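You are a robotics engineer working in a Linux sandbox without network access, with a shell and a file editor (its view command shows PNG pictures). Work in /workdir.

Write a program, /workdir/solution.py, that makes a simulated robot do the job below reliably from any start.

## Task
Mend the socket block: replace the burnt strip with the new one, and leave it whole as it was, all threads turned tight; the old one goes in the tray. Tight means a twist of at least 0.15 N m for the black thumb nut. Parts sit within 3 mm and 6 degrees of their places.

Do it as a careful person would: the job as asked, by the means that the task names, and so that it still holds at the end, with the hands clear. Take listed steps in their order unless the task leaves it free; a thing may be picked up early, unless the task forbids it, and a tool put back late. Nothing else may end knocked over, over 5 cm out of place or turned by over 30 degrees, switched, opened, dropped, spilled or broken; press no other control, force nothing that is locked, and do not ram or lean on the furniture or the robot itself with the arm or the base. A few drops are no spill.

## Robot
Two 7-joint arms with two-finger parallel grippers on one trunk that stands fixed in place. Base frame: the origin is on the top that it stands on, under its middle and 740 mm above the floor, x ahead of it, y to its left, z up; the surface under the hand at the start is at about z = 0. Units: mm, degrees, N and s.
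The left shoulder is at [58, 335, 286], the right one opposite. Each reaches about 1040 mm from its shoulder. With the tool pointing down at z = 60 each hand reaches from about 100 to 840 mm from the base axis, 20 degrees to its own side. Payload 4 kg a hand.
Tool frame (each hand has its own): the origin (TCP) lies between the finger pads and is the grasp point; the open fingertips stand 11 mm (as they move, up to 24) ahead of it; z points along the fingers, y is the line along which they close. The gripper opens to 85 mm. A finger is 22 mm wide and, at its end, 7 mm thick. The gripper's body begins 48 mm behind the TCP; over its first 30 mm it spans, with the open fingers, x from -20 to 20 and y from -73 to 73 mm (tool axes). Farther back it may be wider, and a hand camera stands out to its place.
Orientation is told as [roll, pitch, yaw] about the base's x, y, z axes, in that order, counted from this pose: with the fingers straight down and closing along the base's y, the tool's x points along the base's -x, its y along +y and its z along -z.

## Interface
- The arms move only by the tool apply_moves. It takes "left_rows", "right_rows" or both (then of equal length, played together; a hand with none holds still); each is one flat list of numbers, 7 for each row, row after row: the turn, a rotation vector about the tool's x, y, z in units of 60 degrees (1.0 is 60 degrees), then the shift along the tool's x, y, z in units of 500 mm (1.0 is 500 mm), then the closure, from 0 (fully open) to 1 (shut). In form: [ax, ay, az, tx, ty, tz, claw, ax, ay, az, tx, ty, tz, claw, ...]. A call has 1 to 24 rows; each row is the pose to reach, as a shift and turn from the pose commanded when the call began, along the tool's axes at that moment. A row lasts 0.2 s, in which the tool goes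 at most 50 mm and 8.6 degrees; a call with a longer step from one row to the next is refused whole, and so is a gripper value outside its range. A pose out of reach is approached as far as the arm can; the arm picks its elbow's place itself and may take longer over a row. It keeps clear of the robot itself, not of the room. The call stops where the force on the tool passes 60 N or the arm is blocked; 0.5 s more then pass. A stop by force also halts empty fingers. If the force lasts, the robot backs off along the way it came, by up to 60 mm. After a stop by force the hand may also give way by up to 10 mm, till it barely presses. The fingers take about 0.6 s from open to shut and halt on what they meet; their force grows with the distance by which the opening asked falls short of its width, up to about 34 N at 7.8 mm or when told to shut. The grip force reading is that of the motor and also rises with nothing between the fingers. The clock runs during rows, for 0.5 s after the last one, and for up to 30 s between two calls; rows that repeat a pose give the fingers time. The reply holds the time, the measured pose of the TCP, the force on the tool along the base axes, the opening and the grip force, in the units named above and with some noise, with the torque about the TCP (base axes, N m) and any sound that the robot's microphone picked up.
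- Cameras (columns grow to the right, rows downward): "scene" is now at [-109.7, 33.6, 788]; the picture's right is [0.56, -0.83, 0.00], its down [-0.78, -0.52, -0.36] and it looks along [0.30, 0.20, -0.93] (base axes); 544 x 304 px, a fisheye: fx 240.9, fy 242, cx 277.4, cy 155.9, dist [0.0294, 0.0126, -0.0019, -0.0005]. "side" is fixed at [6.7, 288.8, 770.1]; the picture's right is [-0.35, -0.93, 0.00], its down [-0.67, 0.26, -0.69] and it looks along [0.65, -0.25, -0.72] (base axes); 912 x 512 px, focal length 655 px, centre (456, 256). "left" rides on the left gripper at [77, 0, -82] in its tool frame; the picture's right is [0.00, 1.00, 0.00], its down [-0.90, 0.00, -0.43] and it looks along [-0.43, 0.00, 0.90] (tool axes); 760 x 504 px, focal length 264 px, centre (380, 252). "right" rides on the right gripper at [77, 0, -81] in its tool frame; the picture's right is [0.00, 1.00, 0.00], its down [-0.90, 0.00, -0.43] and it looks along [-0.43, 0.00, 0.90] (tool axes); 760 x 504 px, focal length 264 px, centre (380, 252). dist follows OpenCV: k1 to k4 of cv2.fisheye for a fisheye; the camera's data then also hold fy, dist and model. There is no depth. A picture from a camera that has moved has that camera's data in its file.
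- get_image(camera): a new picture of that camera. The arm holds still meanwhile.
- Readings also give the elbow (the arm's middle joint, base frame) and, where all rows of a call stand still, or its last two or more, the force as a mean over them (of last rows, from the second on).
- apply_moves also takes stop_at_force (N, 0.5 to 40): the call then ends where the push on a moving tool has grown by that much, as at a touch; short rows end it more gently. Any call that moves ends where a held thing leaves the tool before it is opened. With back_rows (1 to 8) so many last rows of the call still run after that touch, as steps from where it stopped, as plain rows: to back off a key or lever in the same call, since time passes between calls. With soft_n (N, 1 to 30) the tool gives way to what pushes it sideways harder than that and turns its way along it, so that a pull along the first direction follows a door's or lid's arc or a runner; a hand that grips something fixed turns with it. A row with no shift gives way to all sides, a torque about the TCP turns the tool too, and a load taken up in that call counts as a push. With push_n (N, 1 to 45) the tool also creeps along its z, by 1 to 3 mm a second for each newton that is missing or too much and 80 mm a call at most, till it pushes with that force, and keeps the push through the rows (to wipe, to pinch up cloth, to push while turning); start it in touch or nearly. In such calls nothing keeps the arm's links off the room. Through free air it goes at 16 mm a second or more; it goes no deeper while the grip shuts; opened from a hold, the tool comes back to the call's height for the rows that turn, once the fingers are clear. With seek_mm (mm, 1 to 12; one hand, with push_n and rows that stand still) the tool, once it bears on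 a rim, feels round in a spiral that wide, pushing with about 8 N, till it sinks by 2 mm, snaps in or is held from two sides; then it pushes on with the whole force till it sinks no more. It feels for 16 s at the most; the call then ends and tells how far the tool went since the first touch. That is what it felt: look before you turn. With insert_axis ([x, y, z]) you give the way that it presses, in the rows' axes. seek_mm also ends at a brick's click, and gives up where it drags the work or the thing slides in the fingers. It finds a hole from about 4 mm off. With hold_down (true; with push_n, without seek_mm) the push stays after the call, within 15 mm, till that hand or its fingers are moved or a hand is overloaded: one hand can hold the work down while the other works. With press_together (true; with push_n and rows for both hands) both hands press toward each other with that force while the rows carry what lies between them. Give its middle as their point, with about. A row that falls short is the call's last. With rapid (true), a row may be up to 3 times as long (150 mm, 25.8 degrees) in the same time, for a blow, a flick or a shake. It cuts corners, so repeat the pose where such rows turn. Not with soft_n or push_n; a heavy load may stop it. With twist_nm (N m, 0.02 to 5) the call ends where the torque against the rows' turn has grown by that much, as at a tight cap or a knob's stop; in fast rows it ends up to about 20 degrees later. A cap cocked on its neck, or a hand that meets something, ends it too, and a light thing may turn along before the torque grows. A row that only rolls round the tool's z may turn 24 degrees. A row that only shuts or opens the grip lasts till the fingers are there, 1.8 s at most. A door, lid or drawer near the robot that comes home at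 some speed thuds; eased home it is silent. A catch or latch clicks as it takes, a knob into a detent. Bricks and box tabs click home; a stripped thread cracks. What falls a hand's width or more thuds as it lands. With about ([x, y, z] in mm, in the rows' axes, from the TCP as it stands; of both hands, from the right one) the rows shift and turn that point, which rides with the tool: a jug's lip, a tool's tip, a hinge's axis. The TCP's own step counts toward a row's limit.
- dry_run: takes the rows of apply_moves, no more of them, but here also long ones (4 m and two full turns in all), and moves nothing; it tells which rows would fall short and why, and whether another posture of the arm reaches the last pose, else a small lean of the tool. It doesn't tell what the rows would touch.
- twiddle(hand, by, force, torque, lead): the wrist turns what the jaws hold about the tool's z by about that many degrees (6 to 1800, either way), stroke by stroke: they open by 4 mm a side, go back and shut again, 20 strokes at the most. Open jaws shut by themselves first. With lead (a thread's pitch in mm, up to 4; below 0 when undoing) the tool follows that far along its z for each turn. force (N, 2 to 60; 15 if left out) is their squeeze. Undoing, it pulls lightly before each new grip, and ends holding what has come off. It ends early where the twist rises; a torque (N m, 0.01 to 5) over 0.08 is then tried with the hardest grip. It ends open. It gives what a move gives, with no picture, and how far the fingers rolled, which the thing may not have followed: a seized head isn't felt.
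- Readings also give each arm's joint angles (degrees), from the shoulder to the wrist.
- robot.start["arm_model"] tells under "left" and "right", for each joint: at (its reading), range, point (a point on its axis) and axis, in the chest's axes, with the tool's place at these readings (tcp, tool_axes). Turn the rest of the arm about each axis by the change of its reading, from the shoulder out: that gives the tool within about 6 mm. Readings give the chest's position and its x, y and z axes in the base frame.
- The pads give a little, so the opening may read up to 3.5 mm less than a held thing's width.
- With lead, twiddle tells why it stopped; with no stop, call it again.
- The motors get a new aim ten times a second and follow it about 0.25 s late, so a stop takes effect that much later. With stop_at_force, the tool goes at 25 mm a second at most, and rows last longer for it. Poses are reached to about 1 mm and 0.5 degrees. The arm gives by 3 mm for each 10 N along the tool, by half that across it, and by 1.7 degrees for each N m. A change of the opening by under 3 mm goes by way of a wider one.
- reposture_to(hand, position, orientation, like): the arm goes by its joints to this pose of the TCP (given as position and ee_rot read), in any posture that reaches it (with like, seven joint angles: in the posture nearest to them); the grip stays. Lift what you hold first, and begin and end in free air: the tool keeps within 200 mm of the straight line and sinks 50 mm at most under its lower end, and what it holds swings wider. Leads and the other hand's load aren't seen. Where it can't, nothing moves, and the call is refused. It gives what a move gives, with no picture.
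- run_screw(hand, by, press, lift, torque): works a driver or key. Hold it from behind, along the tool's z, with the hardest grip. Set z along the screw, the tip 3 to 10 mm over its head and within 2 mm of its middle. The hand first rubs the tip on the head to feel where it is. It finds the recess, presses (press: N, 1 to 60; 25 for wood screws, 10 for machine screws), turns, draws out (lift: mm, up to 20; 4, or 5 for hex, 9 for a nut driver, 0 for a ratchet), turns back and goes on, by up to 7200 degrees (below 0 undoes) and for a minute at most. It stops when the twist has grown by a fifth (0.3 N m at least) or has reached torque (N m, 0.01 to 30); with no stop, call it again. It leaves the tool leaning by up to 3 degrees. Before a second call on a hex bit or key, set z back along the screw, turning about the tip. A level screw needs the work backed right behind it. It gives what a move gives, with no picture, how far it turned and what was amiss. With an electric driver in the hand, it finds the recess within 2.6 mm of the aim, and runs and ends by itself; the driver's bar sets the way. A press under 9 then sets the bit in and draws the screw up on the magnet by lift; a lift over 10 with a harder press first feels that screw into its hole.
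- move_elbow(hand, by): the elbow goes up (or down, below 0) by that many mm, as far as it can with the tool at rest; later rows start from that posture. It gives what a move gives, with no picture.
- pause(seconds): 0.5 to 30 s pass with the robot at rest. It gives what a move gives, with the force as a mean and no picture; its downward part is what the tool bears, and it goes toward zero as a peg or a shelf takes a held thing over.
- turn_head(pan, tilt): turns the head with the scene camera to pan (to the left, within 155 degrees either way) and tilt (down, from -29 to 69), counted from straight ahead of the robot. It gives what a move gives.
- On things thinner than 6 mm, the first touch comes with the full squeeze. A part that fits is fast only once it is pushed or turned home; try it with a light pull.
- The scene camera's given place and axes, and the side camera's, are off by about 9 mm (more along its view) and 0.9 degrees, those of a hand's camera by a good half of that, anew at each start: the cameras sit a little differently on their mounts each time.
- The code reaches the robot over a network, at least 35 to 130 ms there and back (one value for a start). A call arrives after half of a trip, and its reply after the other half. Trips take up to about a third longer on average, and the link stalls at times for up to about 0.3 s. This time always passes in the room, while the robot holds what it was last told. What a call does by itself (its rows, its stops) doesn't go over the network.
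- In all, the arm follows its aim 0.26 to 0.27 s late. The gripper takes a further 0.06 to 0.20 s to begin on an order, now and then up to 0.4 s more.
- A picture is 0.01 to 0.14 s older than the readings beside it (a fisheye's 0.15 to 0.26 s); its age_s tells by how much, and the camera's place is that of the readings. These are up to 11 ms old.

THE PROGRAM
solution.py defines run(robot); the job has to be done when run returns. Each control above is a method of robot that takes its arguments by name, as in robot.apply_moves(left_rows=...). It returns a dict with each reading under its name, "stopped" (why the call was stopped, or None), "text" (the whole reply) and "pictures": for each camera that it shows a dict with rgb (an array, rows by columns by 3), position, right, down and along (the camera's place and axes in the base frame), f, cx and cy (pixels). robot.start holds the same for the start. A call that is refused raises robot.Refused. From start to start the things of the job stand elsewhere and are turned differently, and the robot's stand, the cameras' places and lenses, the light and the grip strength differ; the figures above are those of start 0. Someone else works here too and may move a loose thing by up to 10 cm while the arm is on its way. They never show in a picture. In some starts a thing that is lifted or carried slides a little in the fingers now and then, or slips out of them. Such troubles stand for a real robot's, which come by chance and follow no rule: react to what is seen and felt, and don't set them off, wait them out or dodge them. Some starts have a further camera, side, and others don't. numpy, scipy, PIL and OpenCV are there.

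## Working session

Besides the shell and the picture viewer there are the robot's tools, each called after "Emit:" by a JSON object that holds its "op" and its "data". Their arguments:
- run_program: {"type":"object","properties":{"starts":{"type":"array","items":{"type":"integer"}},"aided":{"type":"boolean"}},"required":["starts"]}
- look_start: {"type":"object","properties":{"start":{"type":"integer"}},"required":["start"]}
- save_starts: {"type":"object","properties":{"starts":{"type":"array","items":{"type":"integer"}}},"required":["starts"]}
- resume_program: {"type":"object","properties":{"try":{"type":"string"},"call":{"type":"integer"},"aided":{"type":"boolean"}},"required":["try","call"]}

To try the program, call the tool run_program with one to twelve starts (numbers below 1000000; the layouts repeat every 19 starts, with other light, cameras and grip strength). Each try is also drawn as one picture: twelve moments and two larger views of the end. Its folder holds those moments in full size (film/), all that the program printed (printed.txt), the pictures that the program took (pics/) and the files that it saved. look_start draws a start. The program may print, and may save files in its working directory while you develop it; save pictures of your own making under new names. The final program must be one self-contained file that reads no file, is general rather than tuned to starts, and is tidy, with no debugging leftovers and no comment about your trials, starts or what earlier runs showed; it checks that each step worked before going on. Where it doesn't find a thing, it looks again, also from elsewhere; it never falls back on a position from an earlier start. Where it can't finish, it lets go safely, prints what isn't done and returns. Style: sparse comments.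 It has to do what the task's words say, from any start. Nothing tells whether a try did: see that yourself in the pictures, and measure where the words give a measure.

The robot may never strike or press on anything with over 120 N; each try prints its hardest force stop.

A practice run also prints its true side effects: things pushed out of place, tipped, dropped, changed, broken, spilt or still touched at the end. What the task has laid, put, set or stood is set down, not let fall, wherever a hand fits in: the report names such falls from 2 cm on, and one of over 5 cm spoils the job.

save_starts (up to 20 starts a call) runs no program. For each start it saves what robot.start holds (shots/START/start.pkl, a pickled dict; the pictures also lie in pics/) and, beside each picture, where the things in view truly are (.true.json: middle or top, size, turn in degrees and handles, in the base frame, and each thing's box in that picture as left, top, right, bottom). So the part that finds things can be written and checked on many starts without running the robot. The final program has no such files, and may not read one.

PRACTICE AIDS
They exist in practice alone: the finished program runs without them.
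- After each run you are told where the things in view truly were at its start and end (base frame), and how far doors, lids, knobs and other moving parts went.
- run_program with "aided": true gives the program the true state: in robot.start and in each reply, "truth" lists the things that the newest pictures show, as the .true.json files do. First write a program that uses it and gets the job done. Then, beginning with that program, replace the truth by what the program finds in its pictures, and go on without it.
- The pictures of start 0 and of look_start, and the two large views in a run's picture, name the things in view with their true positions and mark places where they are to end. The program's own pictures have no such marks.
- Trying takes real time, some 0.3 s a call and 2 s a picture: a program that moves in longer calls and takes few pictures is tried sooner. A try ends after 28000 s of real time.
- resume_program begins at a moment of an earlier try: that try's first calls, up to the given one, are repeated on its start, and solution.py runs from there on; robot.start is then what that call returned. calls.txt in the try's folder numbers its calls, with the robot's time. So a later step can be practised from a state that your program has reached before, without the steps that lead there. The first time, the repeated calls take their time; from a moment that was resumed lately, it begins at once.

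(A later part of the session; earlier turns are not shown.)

```bash
cd /workdir; cat src/c_sight.py
```

```text
# ---------------------------------------------------------------- seeing

# Which of a thing's own three shifts and three turns a fit may change.
LYING, LEVELLED, TILTED, SUNK = [0, 1, 5], [0, 1, 2, 5], [0, 1, 2, 4, 5], [1, 2]


def ramp(value, low, high):
    return np.clip((value - low) / (high - low), 0, 1)


def finger_hulls(width):
    tip, half = tip_ahead(width), width / 2
    pad = [(x, half + y, tip - z) for x in (-11, 11) for y, z in ((0, 0), (7.5, 0), (0, 38), (14, 38))]
    links = [(x, half + y, tip - z) for x in (-18, 18) for y, z in ((0, 38), (20, 40), (28, 52))]
    links += [(x, y, z) for x in (-20, 20) for y, z in ((0, -85), (46 + width / 4, -58), (45, -100))]
    return [np.array(hull) * (1, side, 1) for hull in (pad, links) for side in (-1, 1)] + [box(44, 70, -55, -100)]


class Shot:
    """A picture and its camera. Colours are counted from that of the wood in it."""

    def __init__(self, picture):
        self.given = Pose(picture['position'], np.array([picture[axis] for axis in ('right', 'down', 'along')]).T)
        self.camera = self.given
        self.focal = np.array([picture['f'], picture.get('fy', picture['f'])])
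        self.centre = np.array([picture['cx'], picture['cy']]) - .5
        self.fisheye = picture['dist'] if picture.get('model') == 'fisheye' else None
        rgb = np.float32(picture['rgb']) + 4
        sample = np.log(rgb[::4, ::4].reshape(-1, 3))
        sample = sample[sample[:, 1] > np.log(40)]
        tint, wood = sample - sample[:, 1:2], np.array([.14, 0, -.3])
        for within in (.16, .1, .08):
            near = norm(tint - wood) < within
            wood = np.median(tint[near], axis=0)
        self.rgb = rgb / np.float32(np.exp(wood + np.median(sample[near, 1])))
        self.seen, self.maps = np.ones(rgb.shape[:2], bool), {}

    def colour(self, name):
        if name not in self.maps:
            r, g, b = np.moveaxis(self.rgb, 2, 0)

            def pin():
                around = cv2.morphologyEx(self.rgb, cv2.MORPH_CLOSE, np.ones((21, 21)))
                return (ramp(1 - g / around[..., 1], .1, .6) * ramp(around[..., 1], .75, .9)
                        * ramp(around[..., 2] / around[..., 0], 1.15, 1.3) * ramp(b / r, 1.05, 1.2))
            self.maps[name] = {
                'red': lambda: ramp(r / g, 1.2, 2.2) * ramp(b / g, .7, .95),
                'brass': lambda: ramp(b / g, .85, .55) * ramp(r / g, 1.8, 1.3),
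                'orange': lambda: ramp(r - g, .08, .22) * ramp(b / g, 1.25, 1.1),
                'grey': lambda: ramp(b / r, 1.08, 1.35),
                'paper': lambda: ramp(b / r, 1.08, 1.3) * ramp(g, .9, 1.15),
                'white': lambda: ramp(b / r, 1.08, 1.3) * ramp(g, 1.1, 1.4),
                'slate': lambda: ramp(b / r, 1.1, 1.45) * ramp(g, .12, .26) * ramp(g, .9, .7),
                'black': lambda: ramp(2.5 * r - 1.5 * b, .6, .25) * ramp(g, .9, .65),
                'scorched': lambda: ramp(b / r, 1.25, .95) * ramp(r, .65, .5),
                'wood': lambda: ramp(np.hypot(np.log(r / g), np.log(b / g)), .24, .16) * ramp(g, .45, .6),
                'pin': pin}[name]()
        return self.maps[name]

    def pixels(self, points):
        local = self.camera.local(points)
        if self.fisheye is None:
            return local[..., :2] / np.maximum(local[..., 2:], 1e-3) * self.focal + self.centre
        out = norm(local[..., :2])[..., None] + 1e-9
        angle = np.arctan2(out, local[..., 2:])
        return local[..., :2] / out * angle * np.polyval([*self.fisheye[::-1], 1], angle ** 2) * self.focal + self.centre

    def around(self, corners, margin, stride=1):
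        """The pixels, as columns and rows, of the box around these points."""
        pixels, size = self.pixels(corners), self.seen.shape[::-1]
        low, high = (np.clip(end, 0, size).astype(int) for end in (pixels.min(0) - margin, pixels.max(0) + margin))
        return np.mgrid[low[0]:high[0]:stride, low[1]:high[1]:stride].reshape(2, -1).T

    def depth(self, pieces, pose, pixels):
        """How many pixels deep inside the outline of the pieces each pixel lies."""
        rays, depth = (pixels - self.centre) / self.focal, np.full(len(pixels), -99.)
        for corners, solid in pieces:
            planes = ConvexHull(np.vstack([self.camera.local(pose.at(corners)), np.zeros(3)])).equations
            sides = planes[np.abs(planes[:, 3]) < 1e-6]
            sides = sides / norm(sides[:, :2])[:, None] * self.focal[0]
            outside = (sides[:, :2] @ rays.T + sides[:, 2:3]).max(0)
            depth = np.maximum(depth, -outside) if solid else np.minimum(depth, outside)
        return depth

    def hide(self, corners, pose, margin=2):
        pixels = self.around(pose.at(corners), margin)
        column, row = pixels[self.depth([(corners, 1)], pose, pixels) > -margin].T
        self.seen[row, column] = False

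    def sample(self, colour, points):
        """The colour's strength at these points of the room, and whether they are in view."""
        pixels = np.float32(self.pixels(points).clip(-9, 9999))
        return [cv2.remap(np.float32(image), pixels, None, cv2.INTER_LINEAR)
                for image in (self.colour(colour) * self.seen, self.seen)]


def fit(looks, shots, pose, ways, blurs=(3., 1.5, .7)):
    """Moves the pose till the looks cover their colours in the shots."""
    def moved(x):
        change = np.zeros(6)
        change[ways] = x
        return pose @ Pose(change[:3], spin(change[3:]))
    x = np.zeros(len(ways))
    for blur in blurs:
        bands = []
        for look, shot in product(looks, shots):
            pixels = shot.around(moved(x).at(look.corners), 4 * blur, 1 + int(blur / 1.4))
            pixels = pixels[np.abs(shot.depth(look.pieces, moved(x), pixels)) < 2.5 * blur + 1]
            pixels = pixels[shot.seen[pixels[:, 1], pixels[:, 0]]]
            image = cv2.GaussianBlur(shot.colour(look.colour), (0, 0), blur)
            bands.append((look, shot, pixels, image[pixels[:, 1], pixels[:, 0]]))

        def misfit(x):
            return np.concatenate([expit(shot.depth(look.pieces, moved(x), pixels) / (.6 * blur + .15)) - seen
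                                   for look, shot, pixels, seen in bands] + [.05 * x])
        x = least_squares(misfit, x, bounds=(-50, 50), loss='soft_l1', f_scale=.25, x_scale='jac', ftol=1e-4,
                          max_nfev=10).x
    return moved(x)


def agreement(look, shots, pose):
    """How well, from 0 to 1, the look and its border match the colour, and what share of it is in view."""
    samples, shown = [], 0
    for shot in shots:
        pixels = shot.around(pose.at(look.corners), 5)
        depth = shot.depth(look.pieces, pose, pixels)
        near = shot.seen[pixels[:, 1], pixels[:, 0]] & (depth > -4)
        samples.append((depth[near], shot.colour(look.colour)[pixels[near, 1], pixels[near, 0]]))
        spread = np.linspace(look.corners.min(0), look.corners.max(0), 20)[None]
        shown = max(shown, shot.sample(look.colour, pose.at(spread))[1].mean())
    depth, image = np.hstack(samples)
    both = np.array([expit(depth / .4), image])
    inside, border = (2 * a @ b / max(a @ a + b @ b, 1) for a, b in (both, 1 - both[:, depth < 4]))
    return min(inside, border + .15), shown


def plan(look, heading, step, border):
    """The look as it shows from straight above, less a border that has to be free of its colour."""
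    size = int((norm(look.corners[:, :2]).max() + border) / step) + 2
    image = np.zeros((2 * size + 1, 2 * size + 1), np.uint8)
    for corners, solid in look.pieces:
        points = np.int32((flat(np.zeros(3), heading).at(corners)[:, :2] / step + size) * 16)
        cv2.fillConvexPoly(image, cv2.convexHull(points), solid, shift=4)
    zone = cv2.dilate(image, cv2.getStructuringElement(cv2.MORPH_ELLIPSE, (2 * round(border / step) + 1,) * 2))
    return np.float32(image / image.sum() - (zone - image) / min(image.sum(), (zone - image).sum()))


def overhead(colour, shots, points):
    """The colour's strength at a grid of points, as a mean over the shots that show them."""
    strength, seen = np.sum([shot.sample(colour, points) for shot in shots], axis=0)
    return strength / np.maximum(seen, 1)


def square(radius, step):
    line = np.arange(-radius, radius + step, step)
    return np.dstack([*np.meshgrid(line, line), np.zeros((len(line), len(line)))])


def sightings(looks, shots, middle, radius, step, count=4, period=180):
    """The likeliest level poses for the looks within the radius, the best first."""
    reach, border = max(norm(look.corners[:, :2]).max() for look in looks), 3 * step
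    offsets = square(radius + reach + border, step)
    maps = [overhead(look.colour, shots, middle + offsets + UP * look.corners[:, 2].max()) for look in looks]
    best, turn = np.full(maps[0].shape, -9.), np.zeros(maps[0].shape)
    for heading in np.arange(0, period, np.degrees(2.5 * step / reach)):
        score = np.mean([cv2.filter2D(image, -1, plan(look, heading, step, border), borderType=cv2.BORDER_CONSTANT)
                         for look, image in zip(looks, maps)], axis=0)
        best, turn = np.maximum(best, score), np.where(score > best, heading, turn)
    best[norm(offsets) > radius] = -9
    for _ in range(count):
        at = np.unravel_index(best.argmax(), best.shape)
        if best[at] > .1:
            yield flat(middle + offsets[at], turn[at])
        best[norm(offsets - offsets[at]) < 12 * step] = -9


def confirm(kind, shots, guess, ways=LYING):
    """The thing's pose next to the guess, and how surely it is there."""
    pose = fit(kind.marks, shots, guess, ways)
    match, shown = agreement(kind.marks[0], shots, pose)
    return pose, match * ramp(shown, .3, .6)


def find(kind, shots, near, radius, others=(), ways=LYING):
    """The pose of such a thing within the radius, on the same level and none of the others; or None."""
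    pose, sure = confirm(kind, shots, near, ways)
    if sure > .78 and norm((pose.p - near.p)[:2]) < 6:
        return pose
    found = []
    for guess in sightings(kind.looks, shots, near.p, radius, kind.step):
        if all(norm((guess.p - other.p)[:2]) > 15 for other in others):
            guess = flat(guess.p, near.heading + wrap(guess.heading - near.heading, kind.period))
            pose, sure = confirm(kind, shots, guess, ways)
            if sure > .7:
                found.append((sure - norm(pose.p - near.p) / 3000, pose))
    return max(found, key=lambda entry: entry[0])[1] if found else None


def rough_blocks(shots):
    """Where the block may be, going by its orange cover and white outlets; each points away from the robot."""
    looks = [SHELL.repeated([UP * BASE_TOP]), Look('paper', *FACE.repeated(SEATS).pieces)]
    for pose in sightings(looks, shots, AHEAD * 300, 900, 4., 2):
        yield flat(pose.p, bearing(pose.p) + wrap(pose.heading - bearing(pose.p), 180))


def find_leaflet(shots, block):
    """The standing leaflet's pose, going by the edge of its front on the table; or None."""
    edge = [Look(colour, (box(420, 36, 0) + ACROSS * v, 1)) for colour, v in (('paper', -18), ('wood', 18))]
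    found = []
    for foot in sightings(edge, shots, block.p, 600, 6., period=360):
        pose = fit([LEAFLET], shots, foot @ Pose(-ACROSS * 96), LYING, (8., 4., 2.))
        if overhead('wood', shots, pose.at([[(-230, 70, 0), (230, 70, 0)]])).max() > .4:
            found.append((agreement(LEAFLET, shots, pose)[0], pose))
    sure, pose = max(found, key=lambda entry: entry[0], default=(0, None))
    return pose if sure > .7 else None


def bare_wood(shots, block):
    """A test of whether the shots show nothing but wood at given points."""
    radius, step = 500, 2.
    points = block.at(square(radius, step) + UP * BOARD_TOP / 2)
    wood = np.max([shot.sample('wood', points)[0] for shot in shots], axis=0)
    wood = cv2.medianBlur(np.uint8(wood > .5), 5)

    def bare(points):
        column, row = ((block.local(points)[:, :2] + radius) / step).astype(int).clip(0, len(wood) - 1).T
        return wood[row, column] > 0
    return bare


class Eyes:
    def __init__(self, rig):
        self.rig, self.leaflet = rig, None
        self.first = {name: Shot(picture) for name, picture in rig.robot.start['pictures'].items()}
        self.mounts = {arm: Pose(np.zeros(3)) for arm in rig.arms}
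        for arm in rig.arms:
            self.prepare(self.first[arm.side], arm)

    def picture(self, camera):
        return Shot(self.rig.robot.get_image(camera=camera)['pictures'][camera])

    def shoot(self, arm):
        return self.prepare(self.picture(arm.side), arm)

    def prepare(self, shot, arm):
        shot.camera = shot.given @ self.mounts[arm]
        for corners in finger_hulls(arm.width):
            shot.hide(corners, arm.pose)
        if self.leaflet is not None:
            shot.hide(LEAFLET.corners, self.leaflet, 6)
        return shot

    def calibrate(self, arm, shots, block):
        """Works out how the camera sits on its hand, and where the block is, from the outlets' pin holes."""
        pins, marks = np.array([(0, -8, 18), (0, 8, 18)]), []
        for shot, seat in product(shots, SEATS):
            outlet = find(OUTLET, [shot], block @ flat(seat), 25, ways=LEVELLED)
            if outlet is not None:
                marks.append((shot, pins + seat, shot.pixels(outlet.at(pins))))
        if len(marks) < 10:
            raise Setback('the outlets do not show well enough')

        def misfit(x):
            for shot in shots:
                shot.camera = shot.given @ Pose(x[:3], spin(x[3:6]))
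            pose = block @ flat(x[6:9], x[9])
            return np.concatenate([(shot.pixels(pose.at(points)) - pixels).ravel() for shot, points, pixels in marks])
        x = least_squares(misfit, np.zeros(10), loss='soft_l1', f_scale=.3).x
        if np.median(np.abs(misfit(x))) > .5:
            raise Setback('the views of the block do not agree')
        self.mounts[arm] = Pose(x[:3], spin(x[3:6]))
        return block @ flat(x[6:9], x[9])
```

```bash
cd /workdir; sed -n 1,470p src/d_job.py
```

```text
# ---------------------------------------------------------------- moving about

class Mover:
    def __init__(self, robot):
        self.rig = Rig(robot)
        self.worker, self.helper = self.rig.arms
        self.solids = {'table': Solid(box(6000, 6000, 0, -100), 0)}
        self.parts, self.load, self.block, self.wall = [], None, None, None

    def obstacles(self, without=()):
        return ([solid for name, solid in self.solids.items() if name not in without]
                + [part.solid() for part in self.parts if part.pose and part not in (*without, self.load)])

    def gap(self, arm, q, solids, load=None):
        balls = arm.balls(q, arm.opening if load is None else arm.width)
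        if load is not None:
            balls = np.vstack([balls, placed(arm.forward(q)[0], load)])
        other = self.rig.other(arm)
        gaps = [solid.gap(balls) for solid in solids] + [apart(balls, other.balls(other.q, other.width)) - 8]
        return -1e3 if arm is self.helper and self.wall.gap(balls) < 0 else min(gaps)

    def passes(self, arm, postures, solids, load=None, margin=6., ends=()):
        """Whether the arm keeps the margin all along, or as much of it as it has at the given ends."""
        if not postures:
            return False
        margin = min([margin] + [self.gap(arm, postures[end], solids) - 1.5 for end in ends])
        return all(self.gap(arm, q, solids, load) >= margin for q in postures)

    def posture(self, arm, pose, solids=None, margin=0.):
        solids = self.obstacles() if solids is None else solids
        for swivel in (0, -20, 20, -40, 40):
            q = arm.solve(pose, swivel)
            if q is not None and self.gap(arm, q, solids) >= margin:
                return q
        return None

    def travel(self, arm, pose, goal=None):
        """Takes the empty hand to a pose in free air: in straight lines if it can, else by its joints."""
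        solids = self.obstacles()
        goal = self.posture(arm, pose, solids) if goal is None else goal
        if goal is None:
            raise Setback(f'the {arm.side} arm has no room for a pose')

        def raised(start):
            return start.moved(UP * max(0, 120 - start.p[2]))
        for stops in ([pose], [raised(arm.aim), raised(pose), pose]):
            way = [step for a, b in zip([arm.aim] + stops, stops) for step in between(a, b, 15, 6)]
            postures = arm.trace(arm.q, [arm.aim] + way)
            if postures and np.abs(postures[-1] - goal).max() < 40 and self.passes(arm, postures, solids, ends=(0, -1)):
                for stop in stops:
                    if norm(stop.p - arm.aim.p) > 1 or stop is pose:
                        arm.go(stop)
                return
        leave, swings = self.detour(arm, pose, goal, solids)
        arm.go(leave)
        for q in swings:
            arm.swing(q)
        arm.go(pose, 25)

    def detour(self, arm, pose, goal, solids):
        """A pose to draw back to, and postures to swing through from there to a clear approach of the goal."""
        def clear(a, b):
            return self.passes(arm, list(np.linspace(a, b, 2 + int(np.abs(b - a).max() / 2))), solids, margin=20)
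        firsts, lasts = (list(self.exits(arm, *end, solids)) for end in ((arm.aim, arm.q), (pose, goal)))
        for (_, last), (leave, first) in product(lasts, firsts):
            if clear(first, last):
                return leave, [last]
        folded = self.resting(arm, goal)
        for via in (folded, *np.random.default_rng(0).normal((2 * folded + arm.q + goal) / 4, 18, (60, 7))):
            if arm.allowed(via):
                leave = next((leave for leave, first in firsts if clear(via, first)), None)
                last = leave and next((last for _, last in lasts if clear(via, last)), None)
                if last is not None:
                    return leave, [via, last]
        raise Setback(f'the {arm.side} arm has no clear way')

    def exits(self, arm, pose, q, solids):
        """Poses that a clear, straight move up and inward leads to, with their postures."""
        outward, sideways = arm.wrist(pose) * (1, 1, 0), self.block.R[:, 1] * np.sign(self.block.local(pose.p)[1])
        for up, aside in ((0, 0), (60, 0), (130, 0), (60, 40), (130, 70)):
            back = outward / norm(outward) * np.clip(norm(outward) - 660, 0, up / 3)
            away = pose.moved(UP * up - back - sideways * aside)
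            postures = arm.trace(q, [pose] + between(pose, away, 15))
            if self.passes(arm, postures, solids, ends=(0,)):
                yield away, postures[-1]

    def resting(self, arm, q):
        """A folded posture, high up and turned a little inward of the block's line."""
        inward = -np.sign(self.block.local(arm.shoulder)[1] - self.block.local(self.rig.other(arm).shoulder)[1])
        turn = (self.block.heading + 12 * inward) * arm.axes[0, 2]
        return np.array([turn, 4, 0, 70, 0, 106, np.clip(q[6], -140, 140)])

    def rest(self, arm):
        q = self.resting(arm, arm.q)
        if np.abs(arm.q - q).max() > 3:
            self.travel(arm, arm.forward(q)[0], q)

    def back_off(self, arm, by=45.):
        for way in (UP * by, UP * by * .7 - arm.aim.R[:, 2] * by, -arm.aim.R[:, 2] * by):
            if arm.trace(arm.q, between(arm.aim, arm.aim.moved(way), 10)):
                break
        arm.shift(way, 20)


# ---------------------------------------------------------------- keeping track of the things

class Finder(Mover):
    def __init__(self, robot):
        super().__init__(robot)
        self.eyes = Eyes(self.rig)
        self.nuts = [Part(NUT, u, 0, COVER_TOP) for u in STUDS]
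        self.outlets = [Part(OUTLET, *seat) for seat in SEATS]
        self.cover = Part(COVER, 0, 0, BASE_TOP)
        self.burnt, self.new = (Part(kind, 0, CHANNEL, BASE_TOP) for kind in (BURNT, NEW))
        self.tray = Part(TRAY, 0, 0, 0)
        self.parts = [*self.nuts, *self.outlets, self.cover, self.burnt, self.new, self.tray]
        self.candidates = (guess for shots in self.glimpses() for guess in rough_blocks(shots))
        self.survey, self.bare = [], None

    def glimpses(self):
        yield list(self.eyes.first.values())
        for pan in (0, 45, -45):
            self.rig.call('turn_head', pan=pan, tilt=55)
            yield [self.eyes.picture('scene'), *map(self.eyes.shoot, self.rig.arms)]

    def share_work(self):
        self.worker, self.helper = sorted(self.rig.arms, key=lambda arm: norm(arm.shoulder - self.block.p))
        # The room beyond the helper's shoulder is unknown, so that arm stays on this side of it.
        outer = self.block.local(self.helper.shoulder)[1]
        self.wall = Solid(self.block.at(box(6000, 200, 2000) + ACROSS * (outer + np.sign(outer) * 175)), 0)
        self.wall.margin = min(0, self.wall.gap(self.helper.balls(self.helper.q, 85)) - 5)
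        self.helper.shift(UP * max(0, 400 - self.helper.pose.p[2]))
        self.rest(self.helper)

    def find_block(self):
        self.block = next(self.candidates, None)
        if self.block is None:
            raise Stuck('the socket block does not show')
        self.solids['unseen'] = Solid(self.block.at(box(900, 900, 80)))
        self.share_work()

        def glance(place, heading, lean):
            self.travel(self.worker, self.block @ Pose(place, tool(heading, lean)))
            return self.eyes.shoot(self.worker)
        wide = [glance((-150, 40, 260), 0, 20), glance((20, 30, 230), -10, 35)]
        block = find(BLOCK, wide[1:], self.block, 100, ways=LEVELLED)
        if block is None:
            raise Setback('the socket block is not where it seemed to be')
        self.block = flat(block.p * (1, 1, 0), block.heading)
        close = [glance(*view) for view in (((-10, 0, 120), 0, 20), ((0, 20, 110), -80, 0),
                                            ((-20, 0, 110), 0, 0), ((0, -20, 110), 80, 0))]
        self.survey = wide + close
        self.move_block(self.eyes.calibrate(self.worker, self.survey[1:], self.block))
        wide[0].camera = wide[0].given @ self.eyes.mounts[self.worker]
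        for part in (*self.nuts, *self.outlets, self.cover, self.burnt):
            part.pose, part.steady = self.block @ part.home, True

    def look_round(self):
        self.eyes.leaflet = leaflet = find_leaflet(self.survey, self.block)
        if leaflet:
            self.solids['leaflet'] = Solid(leaflet.at(LEAFLET.corners), 8)
            for shot in self.survey:
                shot.hide(LEAFLET.corners, leaflet, 6)
        else:
            self.solids['leaflet'] = Solid(self.block.at(box(600, 200, 265) + ACROSS * (BOARD[0, 1] - 140)))
        self.solids.pop('unseen', None)
        self.bare = bare_wood(self.survey, self.block)
        self.search(self.tray, self.block.at((BOARD[0, 0] / 2, BOARD[:, 1].mean(), 0)))
        self.search(self.new, self.block.at((BOARD[1, 0] / 2, BOARD[:, 1].mean(), 0)), self.survey[1::-1])

    def move_block(self, block):
        """Takes note of the block's pose; what sits on it goes along."""
        for part in self.parts:
            if part.pose and self.on_block(part):
                part.pose = block @ self.block.inverse() @ part.pose
        self.block = block

        def solid(corners, u=0., v=0., margin=1.5):
            return Solid(block.at(corners + (u, v, 0)), margin)
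        self.solids.update(board=solid(box(*(BOARD[1] - BOARD[0]), BOARD_TOP), *BOARD.mean(0), 0),
                           cleats=solid(box(320, 76, 16)), base=solid(box(300, 56, 37)),
                           cord=solid(box(150, 90, 28), -135, 35))
        self.solids.update({f'stud {u}': solid(box(18, 18, STUD_TOP), u) for u in STUDS})

    def on_block(self, part):
        u, v, z = self.block.local(part.pose.p)
        return abs(u) < 150 and abs(v) < 29 and z > BASE_TOP - 4

    def at_home(self, part):
        off = (self.block @ part.home).inverse() @ part.pose
        high = {COVER: 5, BURNT: 6}.get(part.kind, 2.5)
        return norm(off.p[:2]) < 3 and -4 < off.p[2] < high and abs(wrap(off.heading, part.kind.period)) < 8

    def check_block(self):
        kind = BLOCK if all(map(self.at_home, self.outlets)) else BASE
        for distance in (240, 320, 240):
            shot = self.view(self.block.at(UP * BASE_TOP), distance, self.block.heading, (17, 35, 0))
            block = find(kind, [shot], self.block, 150)
            if block is not None:
                shift = norm(block.p - self.block.p)
                self.move_block(block)
                if shift < 15 and distance < 300:
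                    return
        raise Setback(f'the {kind.name} does not show well')

    def view(self, point, distance, heading=None, leans=(0, 17, 35, 50, 65), aside=0):
        """Takes a picture from where the worker's camera sees the point clear of the fingers."""
        arm = self.worker
        if arm.opening < 85:
            arm.grip(85.)
        azimuth = arm.azimuth(point)
        headings = [azimuth, azimuth - 30, azimuth + 30] if heading is None else [heading, azimuth]
        for back, heading, lean, side in product((distance, distance + 70), headings, leans, {aside, -aside}):
            R = tool(heading, lean)
            ray = R @ spin(-ACROSS * (17 if distance < 200 else 24)) @ UP
            pose = Pose(point - ray * back - R @ (77, side, -82), R)
            q = self.posture(arm, pose, margin=15)
            if q is not None:
                self.travel(arm, pose, q)
                return self.eyes.shoot(arm)
        raise Blind('there is no place to look from')

    def look_at(self, kind, pose, aside=0):
        top, turn = pose.at(UP * kind.size[2]), wrap(pose.heading - self.block.heading, 180)
        if not kind.long:
            return self.view(top, 165, self.block.heading, aside=aside)
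        return self.view(top, 240, self.block.heading + turn * (abs(turn) < 40), (17, 35, 50, 65, 0), aside)

    def others(self, part):
        return [other.pose for other in self.parts if other.kind is part.kind and other is not part]

    def study(self, part, guess):
        """Looks for the part next to the guess from two sides, which tell its height too. True if it is there."""
        kind = part.kind
        ways = TILTED if kind.long else LEVELLED
        shots = [self.look_at(kind, guess)]
        pose = find(kind, shots, guess, 60, self.others(part), ways)
        if pose is None:
            return False
        if norm((pose.p - guess.p)[:2]) > 30:
            shots = [self.look_at(kind, pose)]
        shots.append(self.look_at(kind, pose, 60))
        pose, sure = confirm(kind, shots, pose, ways)
        if sure < .68 or not -6 < pose.p[2] < 70:
            return False
        part.pose, part.steady = pose, True
        rests = [z for z in (0, BOARD_TOP) if abs(pose.p[2] - self.block.p[2] - z) < 2.5 and pose.tilt < 1.5]
        for z in [part.home.p[2]] if self.at_home(part) else rests:
            part.pose = confirm(kind, shots, flat((*pose.p[:2], self.block.p[2] + z), pose.heading))[0]
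        return True

    def search(self, part, near, shots=()):
        """Looks for the part in the given shots, then in new ones, ever farther from the point."""
        kind, near = part.kind, near * (1, 1, 0)
        places = sorted(self.block.at(list(product((-260, 0, 260), (-110, 140), [0]))), key=lambda p: norm(p - near))
        for source in (*shots, near, *places):
            with suppress(Blind):
                shot = source if isinstance(source, Shot) else self.view(source, 300)
                middle = shot.camera.p * (1, 1, 0) + UP * BOARD_TOP
                for guess in sightings(kind.looks, [shot], middle, 450, kind.step):
                    pose, sure = confirm(kind, [shot], guess, LEVELLED)
                    if (sure > .55 and abs(pose.p[2] - 20) < 45
                            and all(norm((pose.p - other.p)[:2]) > 15 for other in self.others(part))
                            and self.study(part, pose)):
                        return
        raise Setback(f'the {kind.name} does not show anywhere')

    def confirmed(self, part, shot, within):
        """The part's pose in the shot if it is that near to where it should be; else None."""
        pose, sure = confirm(part.kind, [shot], part.pose)
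        corners = box(*part.kind.size) if part.kind is not NUT else np.zeros((1, 3))
        return pose if sure > .65 and norm(pose.at(corners) - part.pose.at(corners)).max() < within else None

    def locate(self, part):
        pose = part.steady and self.confirmed(part, self.look_at(part.kind, part.pose), 5)
        if pose:
            part.pose = pose
        elif not self.study(part, part.pose):
            self.search(part, part.pose.p)


# ---------------------------------------------------------------- taking and putting

class Handler(Finder):
    def __init__(self, robot):
        super().__init__(robot)
        self.carrier = self.held = self.holding = None

    def floor(self, points):
        """The height of the one bare, level surface under all these points, or None."""
        inset = board_inset(self.block, points)
        if not self.bare(points).all():
            return None
        return BOARD_TOP if inset.min() > 4 else 0. if inset.max() < -4 else None

    def spot(self, part):
        """Where the part is put aside: the nearest bare place that the hand reaches well."""
        if part.spot:
            return part.spot
        kind = part.kind
        lean = self.plan_strokes(part)[0] if kind is NUT else 0
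        taken = self.obstacles(('table', 'board', part))
        taken += [other.solid(other.spot) for other in self.parts if other.spot and other is not part]
        length, width = kind.size[0] + 24, max(kind.size[1] + 24, kind.opening + 30)
        room = np.array([(x, y, 8, 4) for x in np.linspace(-length / 2, length / 2, int(length // 10) + 1)
                         for y in np.linspace(-width / 2, width / 2, int(width // 10) + 1)])
        side = np.sign(self.block.local(self.worker.shoulder)[1])

        def cost(place):
            return norm(place - part.home.p[:2]) + 150 * (place[1] * side < 80)
        for u, v in sorted(product(range(-300, 301, 10), range(-300, 301, 10)), key=cost):
            spot = self.block @ flat((u, v, 0))
            z = self.floor(spot.at(room[:, :3]))
            if z is None:
                continue
            spot = spot.moved(UP * z)
            reach = norm(self.worker.wrist(pinch(spot.p, self.usual_heading(kind, spot.p), lean, 20, kind.held)))
            if 290 < reach < 715 and all(solid.gap(placed(spot, room)) > 0 for solid in taken):
                part.spot = spot
                return spot
        raise Setback(f'there is no room to put down the {kind.name}')

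    def parked(self, part):
        return norm(part.pose.p - self.spot(part).p) < 12

    def usual_heading(self, kind, point):
        return self.worker.azimuth(point) if kind is NUT else self.block.heading

    def tool_for(self, kind, held, target, heading=None):
        """The tool pose that brings the held part to the target, by the symmetry nearest to the heading."""
        pose = target @ held.inverse()
        turn = wrap((self.usual_heading(kind, target.p) if heading is None else heading) - facing(pose))
        return pose.turned(turn - wrap(turn, kind.period), target.p)

    def choose_grip(self, part, pose, target, leans=(0, 12), slack=0.):
        kind, arm = part.kind, self.worker
        seated = norm(pose.p - self.block.at(part.home.p)) < 8
        solids = [] if seated else self.obstacles((part,))
        usual = self.usual_heading(kind, pose.p)
        headings = [usual + off for off in (0, -30, 30, -60, 60, 90)] if kind is NUT else \
            sorted((pose.heading, pose.heading + 180), key=lambda h: abs(wrap(h - usual)))
        for lean, heading in product(leans, headings):
            for point in sorted(pose.at(np.outer(kind.grips, AHEAD)), key=lambda p: norm(p - arm.shoulder)):
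                grip = pinch(point, heading, lean, kind.clear, kind.held)
                there = self.tool_for(kind, grip.inverse() @ pose, target)
                outward = arm.wrist(grip) / norm(arm.wrist(grip)) * slack
                if (abs(wrap(heading - arm.azimuth(point))) < 125
                        and all(solid.gap(placed(grip, hand_balls(kind.opening))) > 0 for solid in solids)
                        and all(arm.solve(end.moved(UP * up)) is not None
                                for end in (grip.moved(outward), there) for up in (0, 45))):
                    return grip, point
        return None

    def reach_for(self, arm, part, grip, opening, away=UP * 45, goal=None):
        arm.opening = opening
        self.travel(arm, grip.moved(away), goal)
        arm.settle(grip.moved(away * .4), 1.)
        if not self.confirmed(part, self.eyes.shoot(arm), 5 if arm is self.worker else 15):
            part.steady = False
            raise Setback(f'the {part.kind.name} is no longer where it was')
        self.descend(arm, part, grip)

    def descend(self, arm, part, grip):
        if not arm.go(arm.corrected(grip), 5, stop_at_force=8):
            if norm(arm.pose.p - grip.p) > 1:
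                arm.go(arm.corrected(grip))
        elif norm(arm.pose.p - grip.p) > 2.5:
            part.steady = False
            raise Setback('the fingers met something on their way down')

    def close_on(self, arm, part, point):
        arm.grip(0.)
        part.steady = False
        if abs(arm.width - part.kind.held) > 4:
            raise Setback(f'the fingers did not close on the {part.kind.name}')
        self.note_hold(arm, part, point)

    def note_hold(self, arm, part, point):
        """The pads square the part up and centre it."""
        across = arm.pose.R[:, 1]
        pose = part.pose.turned(wrap(facing(arm.pose) - part.pose.heading, part.kind.period), point)
        pose = pose.moved(across * (across @ (arm.pose.p - pose.p)))
        self.carrier, self.load, self.held = arm, part, arm.pose.inverse() @ pose

    def take(self, part, target, leans=(0, 12)):
        choice = self.choose_grip(part, part.pose, target, leans)
        if choice is None:
            raise Setback(f'the hand can not get at the {part.kind.name}')
        self.reach_for(self.worker, part, choice[0], part.kind.opening)
        self.close_on(self.worker, part, choice[1])

    def lowest_way(self, arm, q, start, end, load, solids):
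        """The corners of the lowest level way that clears everything, with the part in hand."""
        bottoms = [placed(pose, load)[:, 2].min() - 4 for pose in (start, end)]
        aside = self.block.R[:, 1] * (self.block.R[:, 1] @ (end.p - start.p))
        a, b = start.moved(-UP * bottoms[0]), end.moved(-UP * bottoms[1])
        routes = []
        for corners in ([a, b], [a, a.moved(aside), b], [a, b.moved(-aside), b]):
            level = [a] + [pose for leg in zip(corners, corners[1:]) for pose in between(*leg, 12, 4)]
            swept = np.vstack([placed(pose, load) for pose in level])
            for height in np.arange(max(bottoms) + 8, 100, 3):
                if all(solid.gap(swept + (0, 0, height - 4, 0)) >= 4 for solid in solids):
                    routes += [(height + more, corners, level) for more in (0, 12, 30)]
                    break
        for height, corners, level in sorted(routes, key=lambda route: route[0]):
            level = [pose.moved(UP * height) for pose in level]
            rise = between(start, level[0], 15)
            postures = all(map(arm.reaches, level)) and arm.trace(q, rise + level + between(level[-1], end, 15))
            if (postures and np.abs(np.diff(postures, axis=0)).max() < 9
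                    and self.passes(arm, postures[len(rise):len(rise) + len(level)], solids, load, 3)):
                return [corner.moved(UP * height) for corner in corners]
        return None

    def carry(self, arm, end):
        """Lifts the held part and carries it low, to above where the tool pose puts it."""
        way = self.lowest_way(arm, arm.q, arm.pose, end, placed(self.held, self.load.kind.balls), self.obstacles())
        if way is None:
            raise Setback(f'there is no way to carry the {self.load.kind.name}')
        if not self.comes_free(arm):
            self.let_go(arm)
            raise Setback('a part does not come free')
        arm.go(arm.corrected(way[0]), 8)
        for corner in way[1:]:
            self.still_held(arm)
            arm.go(corner, 25)
        self.still_held(arm)

    def comes_free(self, arm):
        """Lifts the grip a little; where that takes a pull, it goes back down."""
        arm.shift(UP * 5, 2, rest=3)
        free = arm.force[2] > -1.8
        if not free:
            arm.shift(-UP * 5, 2)
        return free

    def still_held(self, arm):
        if abs(arm.width - self.load.kind.held) > 4:
            raise Setback(f'the {self.load.kind.name} slipped out of the fingers')

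    def check_hold(self, arm):
        """Looks whether the part has slid in the fingers, and takes note of it."""
        kind, shots, pose = self.load.kind, [self.eyes.shoot(arm)], arm.pose @ self.held
        fits = [fit(kind.marks, shots, pose.moved(-UP * down), TILTED if kind.long else SUNK) for down in (0, 7)]
        sure, seen = max(((agreement(kind.marks[0], shots, seen)[0], seen) for seen in fits), key=lambda pair: pair[0])
        slide = pose.inverse() @ seen
        if sure < .6 or norm(slide.p) > 12 or slide.tilt > 10:
            raise Setback(f'the {kind.name} does not sit well in the fingers')
        if norm(slide.p[::2]) > 2.2 or slide.tilt > 1.5:
            self.held = self.held @ Pose(slide.p * (1, 0, 1), spin(rotvec(slide.R) * ACROSS))

    def let_go(self, arm):
        part, self.load = self.load, None
        part.pose = arm.pose @ self.held
        arm.grip(min(part.kind.opening, 22) if part.kind is NEW and self.on_block(part) else part.kind.opening)
        self.back_off(arm)

    def touch_down(self, arm, end, beyond, force):
        """Lowers the tool till it touches, slowly at the last; gives its height above the end pose."""
        if arm.pose.p[2] < end.p[2] + 14 or not arm.go(arm.corrected(end.moved(UP * 10)), 5, stop_at_force=force):
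            arm.go(arm.corrected(end.moved(-UP * beyond)), 2, stop_at_force=force)
        self.still_held(arm)
        return arm.pose.p[2] - end.p[2]

    def set_down(self, arm, end):
        part = self.load
        self.carry(arm, end)
        if not -8 < self.touch_down(arm, end, 10, 3) < 12:
            self.solids[f'doubt {len(self.solids)}'], part.spot = part.solid(end @ self.held), None
            raise Setback(f'the {part.kind.name} did not come down on a bare place')
        self.let_go(arm)
```

```bash
cd /workdir; sed -n 470,920p src/d_job.py
```

```text
        self.let_go(arm)

    def park(self, part):
        self.set_down(self.worker, self.tool_for(part.kind, self.held, self.spot(part)))
        part.pose = flat((*part.pose.p[:2], part.spot.p[2]), part.pose.heading)
        part.steady = True

    def put_in(self, end, mouth, force):
        """Brings the held part over its place, which it meets at the height of the mouth, and feels it in."""
        arm, kind, target = self.worker, self.load.kind, end @ self.held
        self.carry(arm, end)
        self.check_hold(arm)
        end, snaps = target @ self.held.inverse(), self.rig.heard.count('snap')

        def seated():
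            return arm.pose.p[2] < end.p[2] + 1.5 or self.rig.heard.count('snap') > snaps
        ring = [radius * spin(UP * angle) @ self.block.R[:, 1] for radius in (1, 2) for angle in (0, 180, 90, 270)]
        for offset in (0, *ring):
            aim = end.moved(offset)
            above = aim.moved(UP * (mouth + 2.5))
            if arm.pose.p[2] > above.p[2] + 4:
                arm.settle(Pose((*aim.p[:2], arm.pose.p[2]), aim.R), .8)
                if arm.go(arm.corrected(above), 4, stop_at_force=force):
                    raise Setback(f'the {kind.name} met something above its place')
            arm.settle(above, .35, 4)
            arm.go(arm.corrected(aim.moved(-UP * 4)), 2, stop_at_force=force)
            if not kind.long and not seated():
                arm.play([arm.aim] * 3, seek_mm=3, push_n=10, insert_axis=(-UP @ arm.aim.R).tolist())
                arm.aim = arm.pose
            self.still_held(arm)
            if seated():
                return
            if not kind.long:
                break
        raise Setback(f'the {kind.name} does not go into its place')

    def hold_pose(self, u, heading, lean):
        z, width = (STUD_TOP - 11, 6) if u in STUDS else (OUTLET_TOP, 0)
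        point = self.block.at((u + (0 if u in STUDS else -2), 0, z))
        return pinch(point, self.block.heading + heading, lean, 0, width, 180)

    def plan_hold(self, u, outlet):
        """The helper's pose and posture on the block that leave the worker the most room."""
        worker, helper = self.worker, self.helper
        grip = pinch(outlet.pose.p, self.block.heading, 0, OUTLET.clear, OUTLET.held)
        there = self.tool_for(OUTLET, grip.inverse() @ outlet.pose, self.spot(outlet))
        postures = [worker.solve(pose) for pose in (grip, grip.moved(UP * 45), there.moved(UP * 45), there)]
        balls = np.vstack([worker.balls(q, OUTLET.opening) for q in postures if q is not None])
        solids = [self.solids['table'], self.solids['leaflet'], self.tray.solid()]
        options = []
        for heading, lean, swivel in product((-20, -10, 0, 10, 20), (30, 38), (-30, -15, 0, 15, 30)):
            pose = self.hold_pose(u, heading, lean)
            q = helper.solve(pose, swivel)
            if q is not None and helper.solve(pose.moved(UP * 30), swivel) is not None:
                own = helper.balls(q, 20)
                room = min(apart(own[:25], balls), 60) + min(apart(own, balls), 30)
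                if min(solid.gap(own) for solid in solids) > 10 and self.wall.gap(own) > 0:
                    options.append((room - .05 * abs(swivel) - .05 * abs(heading), heading, lean, swivel))
        if not options:
            raise Stuck('the other hand can not hold the block down')
        _, heading, lean, swivel = max(options)
        return self.hold_pose(u, heading, lean), swivel

    def hold_block(self, u, outlet):
        """The helper holds the block down, on an outlet or by a stud."""
        arm = self.helper
        pose, swivel = self.plan_hold(u, outlet)
        arm.grip(20. if u in STUDS else 0.)
        above = pose.moved(UP * 30)
        self.travel(arm, above, arm.solve(above, swivel))
        arm.settle(pose.moved(UP * 14), 1.)
        self.holding = u
        if u in STUDS:
            arm.go(arm.corrected(pose), 4, stop_at_force=5)
            arm.grip(0.)
            if not 2 < arm.width < 10:
                raise Setback('the other hand missed the stud')
        elif not arm.go(arm.corrected(pose.moved(-UP * 5)), 3, stop_at_force=3):
            raise Setback('the other hand did not find the block')
        arm.play([arm.aim] * 4, push_n=12, hold_down=True, insert_axis=(-UP @ arm.aim.R).tolist())
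        arm.aim = arm.pose

    def release_block(self):
        if self.holding is not None:
            if self.holding in STUDS:
                self.helper.grip(20.)
            self.holding = None
            self.helper.shift(UP * 30 - self.helper.aim.R[:, 2] * 10, 15)

    def recover(self):
        """Frees both hands: what is held goes to its spot if it can, else straight down."""
        part, arm = self.load, self.carrier
        if part and arm is self.worker:
            with suppress(Setback):
                self.still_held(arm)
                self.park(part)
        if self.load:
            with suppress(Setback):
                self.still_held(arm)
                arm.shift(-UP * 100, 3, stop_at_force=3)
            self.let_go(arm)
            part.pose = flat((*part.pose.p[:2], min(part.pose.p[2], BOARD_TOP + 30 * self.on_block(part))),
                             part.pose.heading)
        self.release_block()
        for arm in self.rig.arms:
            if arm.pose.p[2] < 100:
                arm.grip(min(85, max(arm.opening, arm.width + 10)))
                self.back_off(arm)
        self.rest(self.helper)


# ---------------------------------------------------------------- the job

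class Job(Handler):
    def __init__(self, robot):
        super().__init__(robot)
        self.tried = []

    def far_grips(self, strip):
        """Leaning pinches of the strip, the plainest first; a skew one swings it round as the fingers shut."""
        solids, things = self.obstacles((self.new,)), self.obstacles(('table', 'board', self.new))
        options = []
        for arm, along, way, skew, lean in product(self.rig.arms, range(-84, 85, 12), (0, 180), range(-50, 51, 10),
                                                   (0, 20, 35, 45, 53, 60, 66)):
            point, heading = strip.at(AHEAD * along), strip.heading + way + skew
            astray = abs(wrap(heading - arm.azimuth(point)))
            if astray < 70 and abs(along) + 18 / np.cos(np.radians(skew)) + abs(skew) / 8 < 104:
                stretch = max(0, norm(arm.wrist(pinch(point, heading, lean, 3, NEW.held))) - 700)
                cost = abs(skew) + .7 * lean + .2 * abs(along) + .3 * astray + .7 * stretch + 35 * (arm is self.helper)
                options.append((cost, arm, point, heading, lean, skew))
        for _, arm, point, heading, lean, skew in sorted(options, key=lambda option: option[0]):
            opening = min(80, 34 + 40 * np.tan(np.radians(abs(skew))))
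            for clear in (3, 7):
                grip = pinch(point, heading, lean, clear, NEW.held)
                if arm.reaches(grip) and all(solid.gap(placed(grip, hand_balls(width))) > 0
                                             for width in (opening, NEW.held) for solid in solids):
                    swept = np.vstack([placed(strip.turned(angle, point), NEW.balls + (0, 0, 0, -2))
                                       for angle in np.linspace(0, skew, 6)[1:]])
                    if all(solid.gap(swept) > 0 for solid in things if skew):
                        yield arm, grip, point, opening, strip.turned(skew, point)
                    break

    def stages(self):
        """Places on the board for the strip; those from which it can be fitted cost least."""
        solids, home = self.obstacles(('table', 'board', self.new)), self.block @ self.new.home
        away = norm(self.new.pose.p - self.worker.shoulder)
        stages = []
        for u, v, heading in product(range(-120, 321, 40), range(-170, 61, 20), range(-90, 90, 15)):
            pose = self.block @ flat((u, v, BOARD_TOP), heading)
            balls = placed(pose, NEW.balls)
            if board_inset(self.block, balls[:, :3]).min() < 10 or min(solid.gap(balls) for solid in solids) < 18:
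                continue
            distance = norm(pose.p - self.worker.shoulder)
            if self.choose_grip(self.new, pose, home, (0,), 12):
                stages.append((.3 * abs(heading), pose))
            elif self.choose_grip(self.new, pose, home, slack=12):
                stages.append((50 + .3 * abs(heading), pose))
            elif distance < away - 60:
                stages.append((distance, pose))
        return stages

    def plan_fetch(self):
        solids, things = self.obstacles((self.new,)), self.obstacles(('table', 'board', self.new))
        stages, plans = self.stages(), []
        for count, (arm, grip, point, opening, strip) in enumerate(self.far_grips(self.new.pose)):
            if count > 80 or len(plans) > 5:
                break
            away = UP * 35 - grip.R[:, 2] * 20
            start = self.posture(arm, grip.moved(away), solids, 4)
            descent = start is not None and arm.trace(start, between(grip.moved(away), grip, 10))
            tried = any(norm(grip.p - old.p) < 15 and norm(rotvec(grip.R.T @ old.R)) < 12 for old in self.tried)
            if tried or not descent or self.gap(arm, descent[-1], solids) < 0:
                continue
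            held = grip.inverse() @ strip
            load, ends = placed(held, NEW.balls), []
            for cost, stage in stages:
                end = self.tool_for(NEW, held, stage, facing(grip))
                turn = abs(wrap(stage.heading - strip.heading, 180))
                ends.append((cost + .3 * norm(end.p - grip.p) + .5 * turn, end))
            ends = ((cost, end) for cost, end in sorted(ends, key=lambda entry: entry[0]) if arm.reaches(end)
                    and all(solid.gap(placed(end, hand_balls(30))) > 4 for solid in things))
            for _, (cost, end) in zip(range(12), ends):
                if self.lowest_way(arm, descent[-1], grip, end, load, solids):
                    plans.append((cost, arm, grip, point, opening, away, start, end))
                    break
            if plans and plans[-1][0] < 400:
                break
        return min(plans, key=lambda plan: plan[0])[1:] if plans else None

    def fetch_strip(self):
        """Brings the new strip to where the worker can take it upright."""
        for _ in range(5):
            if self.choose_grip(self.new, self.new.pose, self.block @ self.new.home):
                return
            self.rest(self.worker)
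            plan = self.plan_fetch()
            if plan is None:
                self.tried.clear()
                raise Setback('neither hand can get at the new strip')
            arm, grip, point, opening, away, start, end = plan
            self.tried.append(grip)
            self.reach_for(arm, self.new, grip, opening, away, start)
            self.close_on(arm, self.new, point)
            self.set_down(arm, end)
            self.rest(self.helper)
            self.locate(self.new)
        raise Setback('the new strip is still out of reach')

    def lay_out(self):
        self.locate(self.new)
        self.fetch_strip()
        for part in (*self.outlets, *self.nuts, self.cover):
            self.spot(part)

    def plan_strokes(self, nut):
        """The lean, middle heading and half sweep of the longest strokes that the arm can give the nut."""
        arm, point = self.worker, self.block.at(nut.home.p) + UP * 25
        middle, best = arm.azimuth(point), None
        for lean in (0, 20, 28):
            q = arm.solve(pinch(point, middle, lean, NUT.clear, NUT.held))
            for half in (150, 120, 90, 70, 60, 55, 50, 45, 40, 30) if q is not None else ():
                ways = [self.stroke(point, lean, middle, middle + side * half, 0, 8) for side in (-1, 1)]
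                if all(self.passes(arm, arm.trace(q, way), [self.solids['leaflet']], margin=15) for way in ways):
                    best = (lean, middle, half) if best is None or half > best[2] + 15 else best
                    break
        if best is None:
            raise Stuck('a thumb nut is out of reach')
        return best

    @staticmethod
    def stroke(point, lean, start, end, rise=0., step=None):
        n = max(1, int(np.ceil(abs(end - start) / (step or (8 if lean else 22)))))
        return [pinch(point + UP * rise * k / n, start + (end - start) * k / n, lean, NUT.clear, NUT.held)
                for k in range(1, n + 1)]

    def heading_near(self, middle):
        return middle + wrap(facing(self.worker.aim) - middle)

    def turn_to(self, point, lean, middle, heading, rise=0., step=None, **options):
        """Turns the hand round the nut's axis."""
        arm, now = self.worker, self.heading_near(middle)
        start = pinch(point, now, lean, NUT.clear, NUT.held)
        if norm(start.p - arm.aim.p) > .01 or norm(rotvec(start.R.T @ arm.aim.R)) > .01:
            arm.go(start, 10)
        return arm.play(self.stroke(point, lean, now, heading, rise, step), **options)

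    def regrip(self, point, lean, middle, heading):
        if abs(self.heading_near(middle) - heading) > 2:
            self.worker.grip(NUT.opening)
            self.turn_to(point, lean, middle, heading)
        self.worker.grip(0.)
        if abs(self.worker.width - NUT.held) > 4:
            raise Setback('the fingers lost the thumb nut')

    def unscrew(self, nut):
        arm, point = self.worker, self.block.at(nut.home.p)
        lean, middle, half = self.plan_strokes(nut)
        start, end, lead = middle - half, middle + half, PITCH * half / 180
        risen = np.clip(nut.pose.p[2] - point[2] - 1, 0, THREAD)
        arm.opening, nut.steady = NUT.opening, False
        self.travel(arm, pinch(point + UP * 30, middle, lean, NUT.clear, NUT.held))
        self.turn_to(point + UP * 30, lean, middle, start)
        arm.settle(pinch(point + UP * (risen + 18), start, lean, NUT.clear, NUT.held), .8)
        self.descend(arm, nut, pinch(point + UP * risen, start, lean, NUT.clear, NUT.held))
        while risen < 2 * THREAD:
            here = point + UP * min(risen, THREAD)
            nut.pose = flat(here)
            self.regrip(here, lean, middle, start)
            self.turn_to(here, lean, middle, end, lead if lean and risen < THREAD else 0)
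            risen += lead
            if risen > THREAD + .1:
                self.note_hold(arm, nut, here)
                if self.comes_free(arm):
                    self.turn_to(point + UP * (THREAD + 8), lean, middle, middle)
                    return
                self.load = None
        raise Setback('a thumb nut does not come off')

    def tighten(self, point, lean, middle, half):
        """Turns the nut on in small steps from a fresh grip; gives the highest twist over three steps running."""
        arm, twists, best = self.worker, [], 0.
        self.regrip(point, lean, middle, middle + half)
        for pose in self.stroke(point, lean, middle + half, middle - half, step=4):
            arm.go(pose)
            twists.append(arm.torque[2] + np.cross(arm.pose.p - point, arm.force)[2] / 1000)
            best = max(best, sum(twists[-3:]) / 3)
            if best > FIRM:
                break
        return best

    def screw_on(self, nut, lean, middle, half):
        arm, point, left, twists = self.worker, self.block.at(nut.home.p), THREAD, []
        self.load, nut.pose = None, flat(point + UP * THREAD)
        while left > -THREAD:
            start = self.heading_near(middle)
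            lead = PITCH * (start - middle + half) / 360
            met = self.turn_to(point + UP * max(left, 0), lean, middle, middle - half,
                               -lead if lean and left > 0 else 0, 5 if left - lead < .7 else None, twist_nm=.12)
            left -= PITCH * (start - self.heading_near(middle)) / 360
            here = point + UP * max(left, 0)
            if met:
                twists.append(self.tighten(here, lean, middle, min(half, 45)))
                left -= PITCH / 6
            # A weak grip slips off the lobes before the nut is firm; then it has to be tight twice over.
            if max(twists, default=0) > FIRM or sum(twist > TIGHT for twist in twists) > 1:
                arm.grip(NUT.opening)
                self.back_off(arm)
                return
            self.regrip(here, lean, middle, middle + half)
        raise Setback('a thumb nut does not draw tight')

    def on_stud(self, nut):
        off = nut.pose.p - self.block.at(nut.home.p)
        return norm(off[:2]) < 3 and -4 < off[2] < THREAD + 2.5

    def remove(self, part):
        """Takes a thumb nut or the cover off the block and puts it aside."""
        self.check_block()
        self.locate(part)
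        if not self.parked(part):
            self.unscrew(part) if part.kind is NUT and self.on_stud(part) else self.take(part, self.spot(part))
            self.park(part)

    def remove_outlet(self, outlet):
        arm, last = self.worker, outlet is self.outlets[-1]
        u = STUDS[-1] if last else OUTLETS[-1]
        if self.holding is None:
            self.check_block()
            self.locate(outlet)
            if self.parked(outlet):
                return
        if self.at_home(outlet) and self.holding != u:
            self.release_block()
            self.travel(arm, pinch(self.spot(outlet).p + UP * 60, self.block.heading, 0, 0, 40))
            self.hold_block(u, outlet)
        self.take(outlet, self.spot(outlet))
        self.park(outlet)
        if last:
            self.release_block()
            self.rest(self.helper)
            self.rig.heard = ''

    def in_tray(self):
        ends = self.tray.pose.local(self.burnt.pose.at(box(*BURNT.size)))
        return np.all(np.abs(ends) < np.array(TRAY.size) / (2, 2, 1) + (0, 0, 3))

    def discard_strip(self):
        self.locate(self.tray)
        self.check_block()
        self.locate(self.burnt)
        if not self.in_tray():
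            target = self.tray.pose @ Pose(UP * TRAY_FLOOR)
            self.take(self.burnt, target)
            self.set_down(self.worker, self.tool_for(BURNT, self.held, target))
            self.locate(self.burnt)
            self.locate(self.tray)
        if not self.in_tray():
            raise Setback('the burnt strip is not in the tray')

    def fit(self, part, mouth, force):
        self.check_block()
        self.locate(part)
        if self.at_home(part):
            return
        if part is self.new:
            self.fetch_strip()
        target = self.block @ part.home
        self.take(part, target)
        self.put_in(self.tool_for(part.kind, self.held, target), mouth, force)
        self.let_go(self.worker)
        self.locate(part)
        if not self.at_home(part):
            raise Setback(f'the {part.kind.name} is not in its place')

    def fit_nut(self, nut):
        self.check_block()
        lean, middle, half = self.plan_strokes(nut)
        self.locate(nut)
        target = (self.block @ nut.home).moved(UP * THREAD)
        if self.on_stud(nut):
            self.unscrew(nut)
        else:
            self.take(nut, target, (lean,))
        self.put_in(self.tool_for(NUT, self.held, target, middle), 6, 3)
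        self.screw_on(nut, lean, middle, half)
        nut.pose = self.block @ nut.home
        self.locate(nut)
        if not self.at_home(nut):
            raise Setback('a thumb nut is tight before it is down')

    def press_outlets(self):
        """Presses the outlets home again if one was heard to come loose."""
        arm = self.worker
        if 'pop' in self.rig.heard:
            self.check_block()
            arm.grip(0.)
            for outlet in self.outlets:
                top = pinch(outlet.pose.at(UP * OUTLET.size[2]), self.block.heading, 0, 0, 0)
                self.travel(arm, top.moved(UP * 12))
                if not arm.go(arm.corrected(top.moved(-UP * 8)), 2, stop_at_force=12):
                    raise Setback('the fingers did not find an outlet')
                arm.shift(UP * 20)
            self.rig.heard = ''

    def steps(self):
        ends = list(zip(('far', 'near'), self.nuts))
        places = list(zip(('far', 'middle', 'near'), self.outlets))
        return [('find the block', self.find_block),
                ('find the tray and the new strip', self.look_round),
                ('bring the new strip within reach', self.lay_out),
                *[(f'take off the {end} thumb nut', self.remove, nut) for end, nut in ends],
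                ('take off the cover', self.remove, self.cover),
                *[(f'pull off the {place} outlet', self.remove_outlet, outlet) for place, outlet in places],
                ('put the burnt strip in the tray', self.discard_strip),
                ('fit the new strip', self.fit, self.new, 5, 5),
                *[(f'snap on the {place} outlet', self.fit, outlet, 6, 8) for place, outlet in places],
                ('put on the cover', self.fit, self.cover, 16, 5),
                ('see that the outlets are home', self.press_outlets),
                *[(f'screw the {end} thumb nut tight', self.fit_nut, nut) for end, nut in reversed(ends)],
                ('see that the outlets stayed home', self.press_outlets),
                ('take the hand away', lambda: self.rest(self.worker))]

    def attempt(self, step, *arguments, tries=7):
        for _ in range(tries):
            try:
                return step(*arguments)
            except Setback as setback:
                print(f'Setback: {setback}.')
                with suppress(Setback):
                    self.recover()
        raise Stuck('a step failed every time')


def run(robot):
    job = Job(robot)
    steps = job.steps()
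    try:
        while steps:
            job.attempt(*steps[0][1:])
            steps.pop(0)
        print('The socket block is mended and the burnt strip is in the tray.')
    except Stuck as reason:
        with suppress(Setback, Stuck):
            job.recover()
            job.rest(job.worker)
        print(f'Stopped, as {reason}. Not done: {"; ".join(step[0] for step in steps)}.')
```

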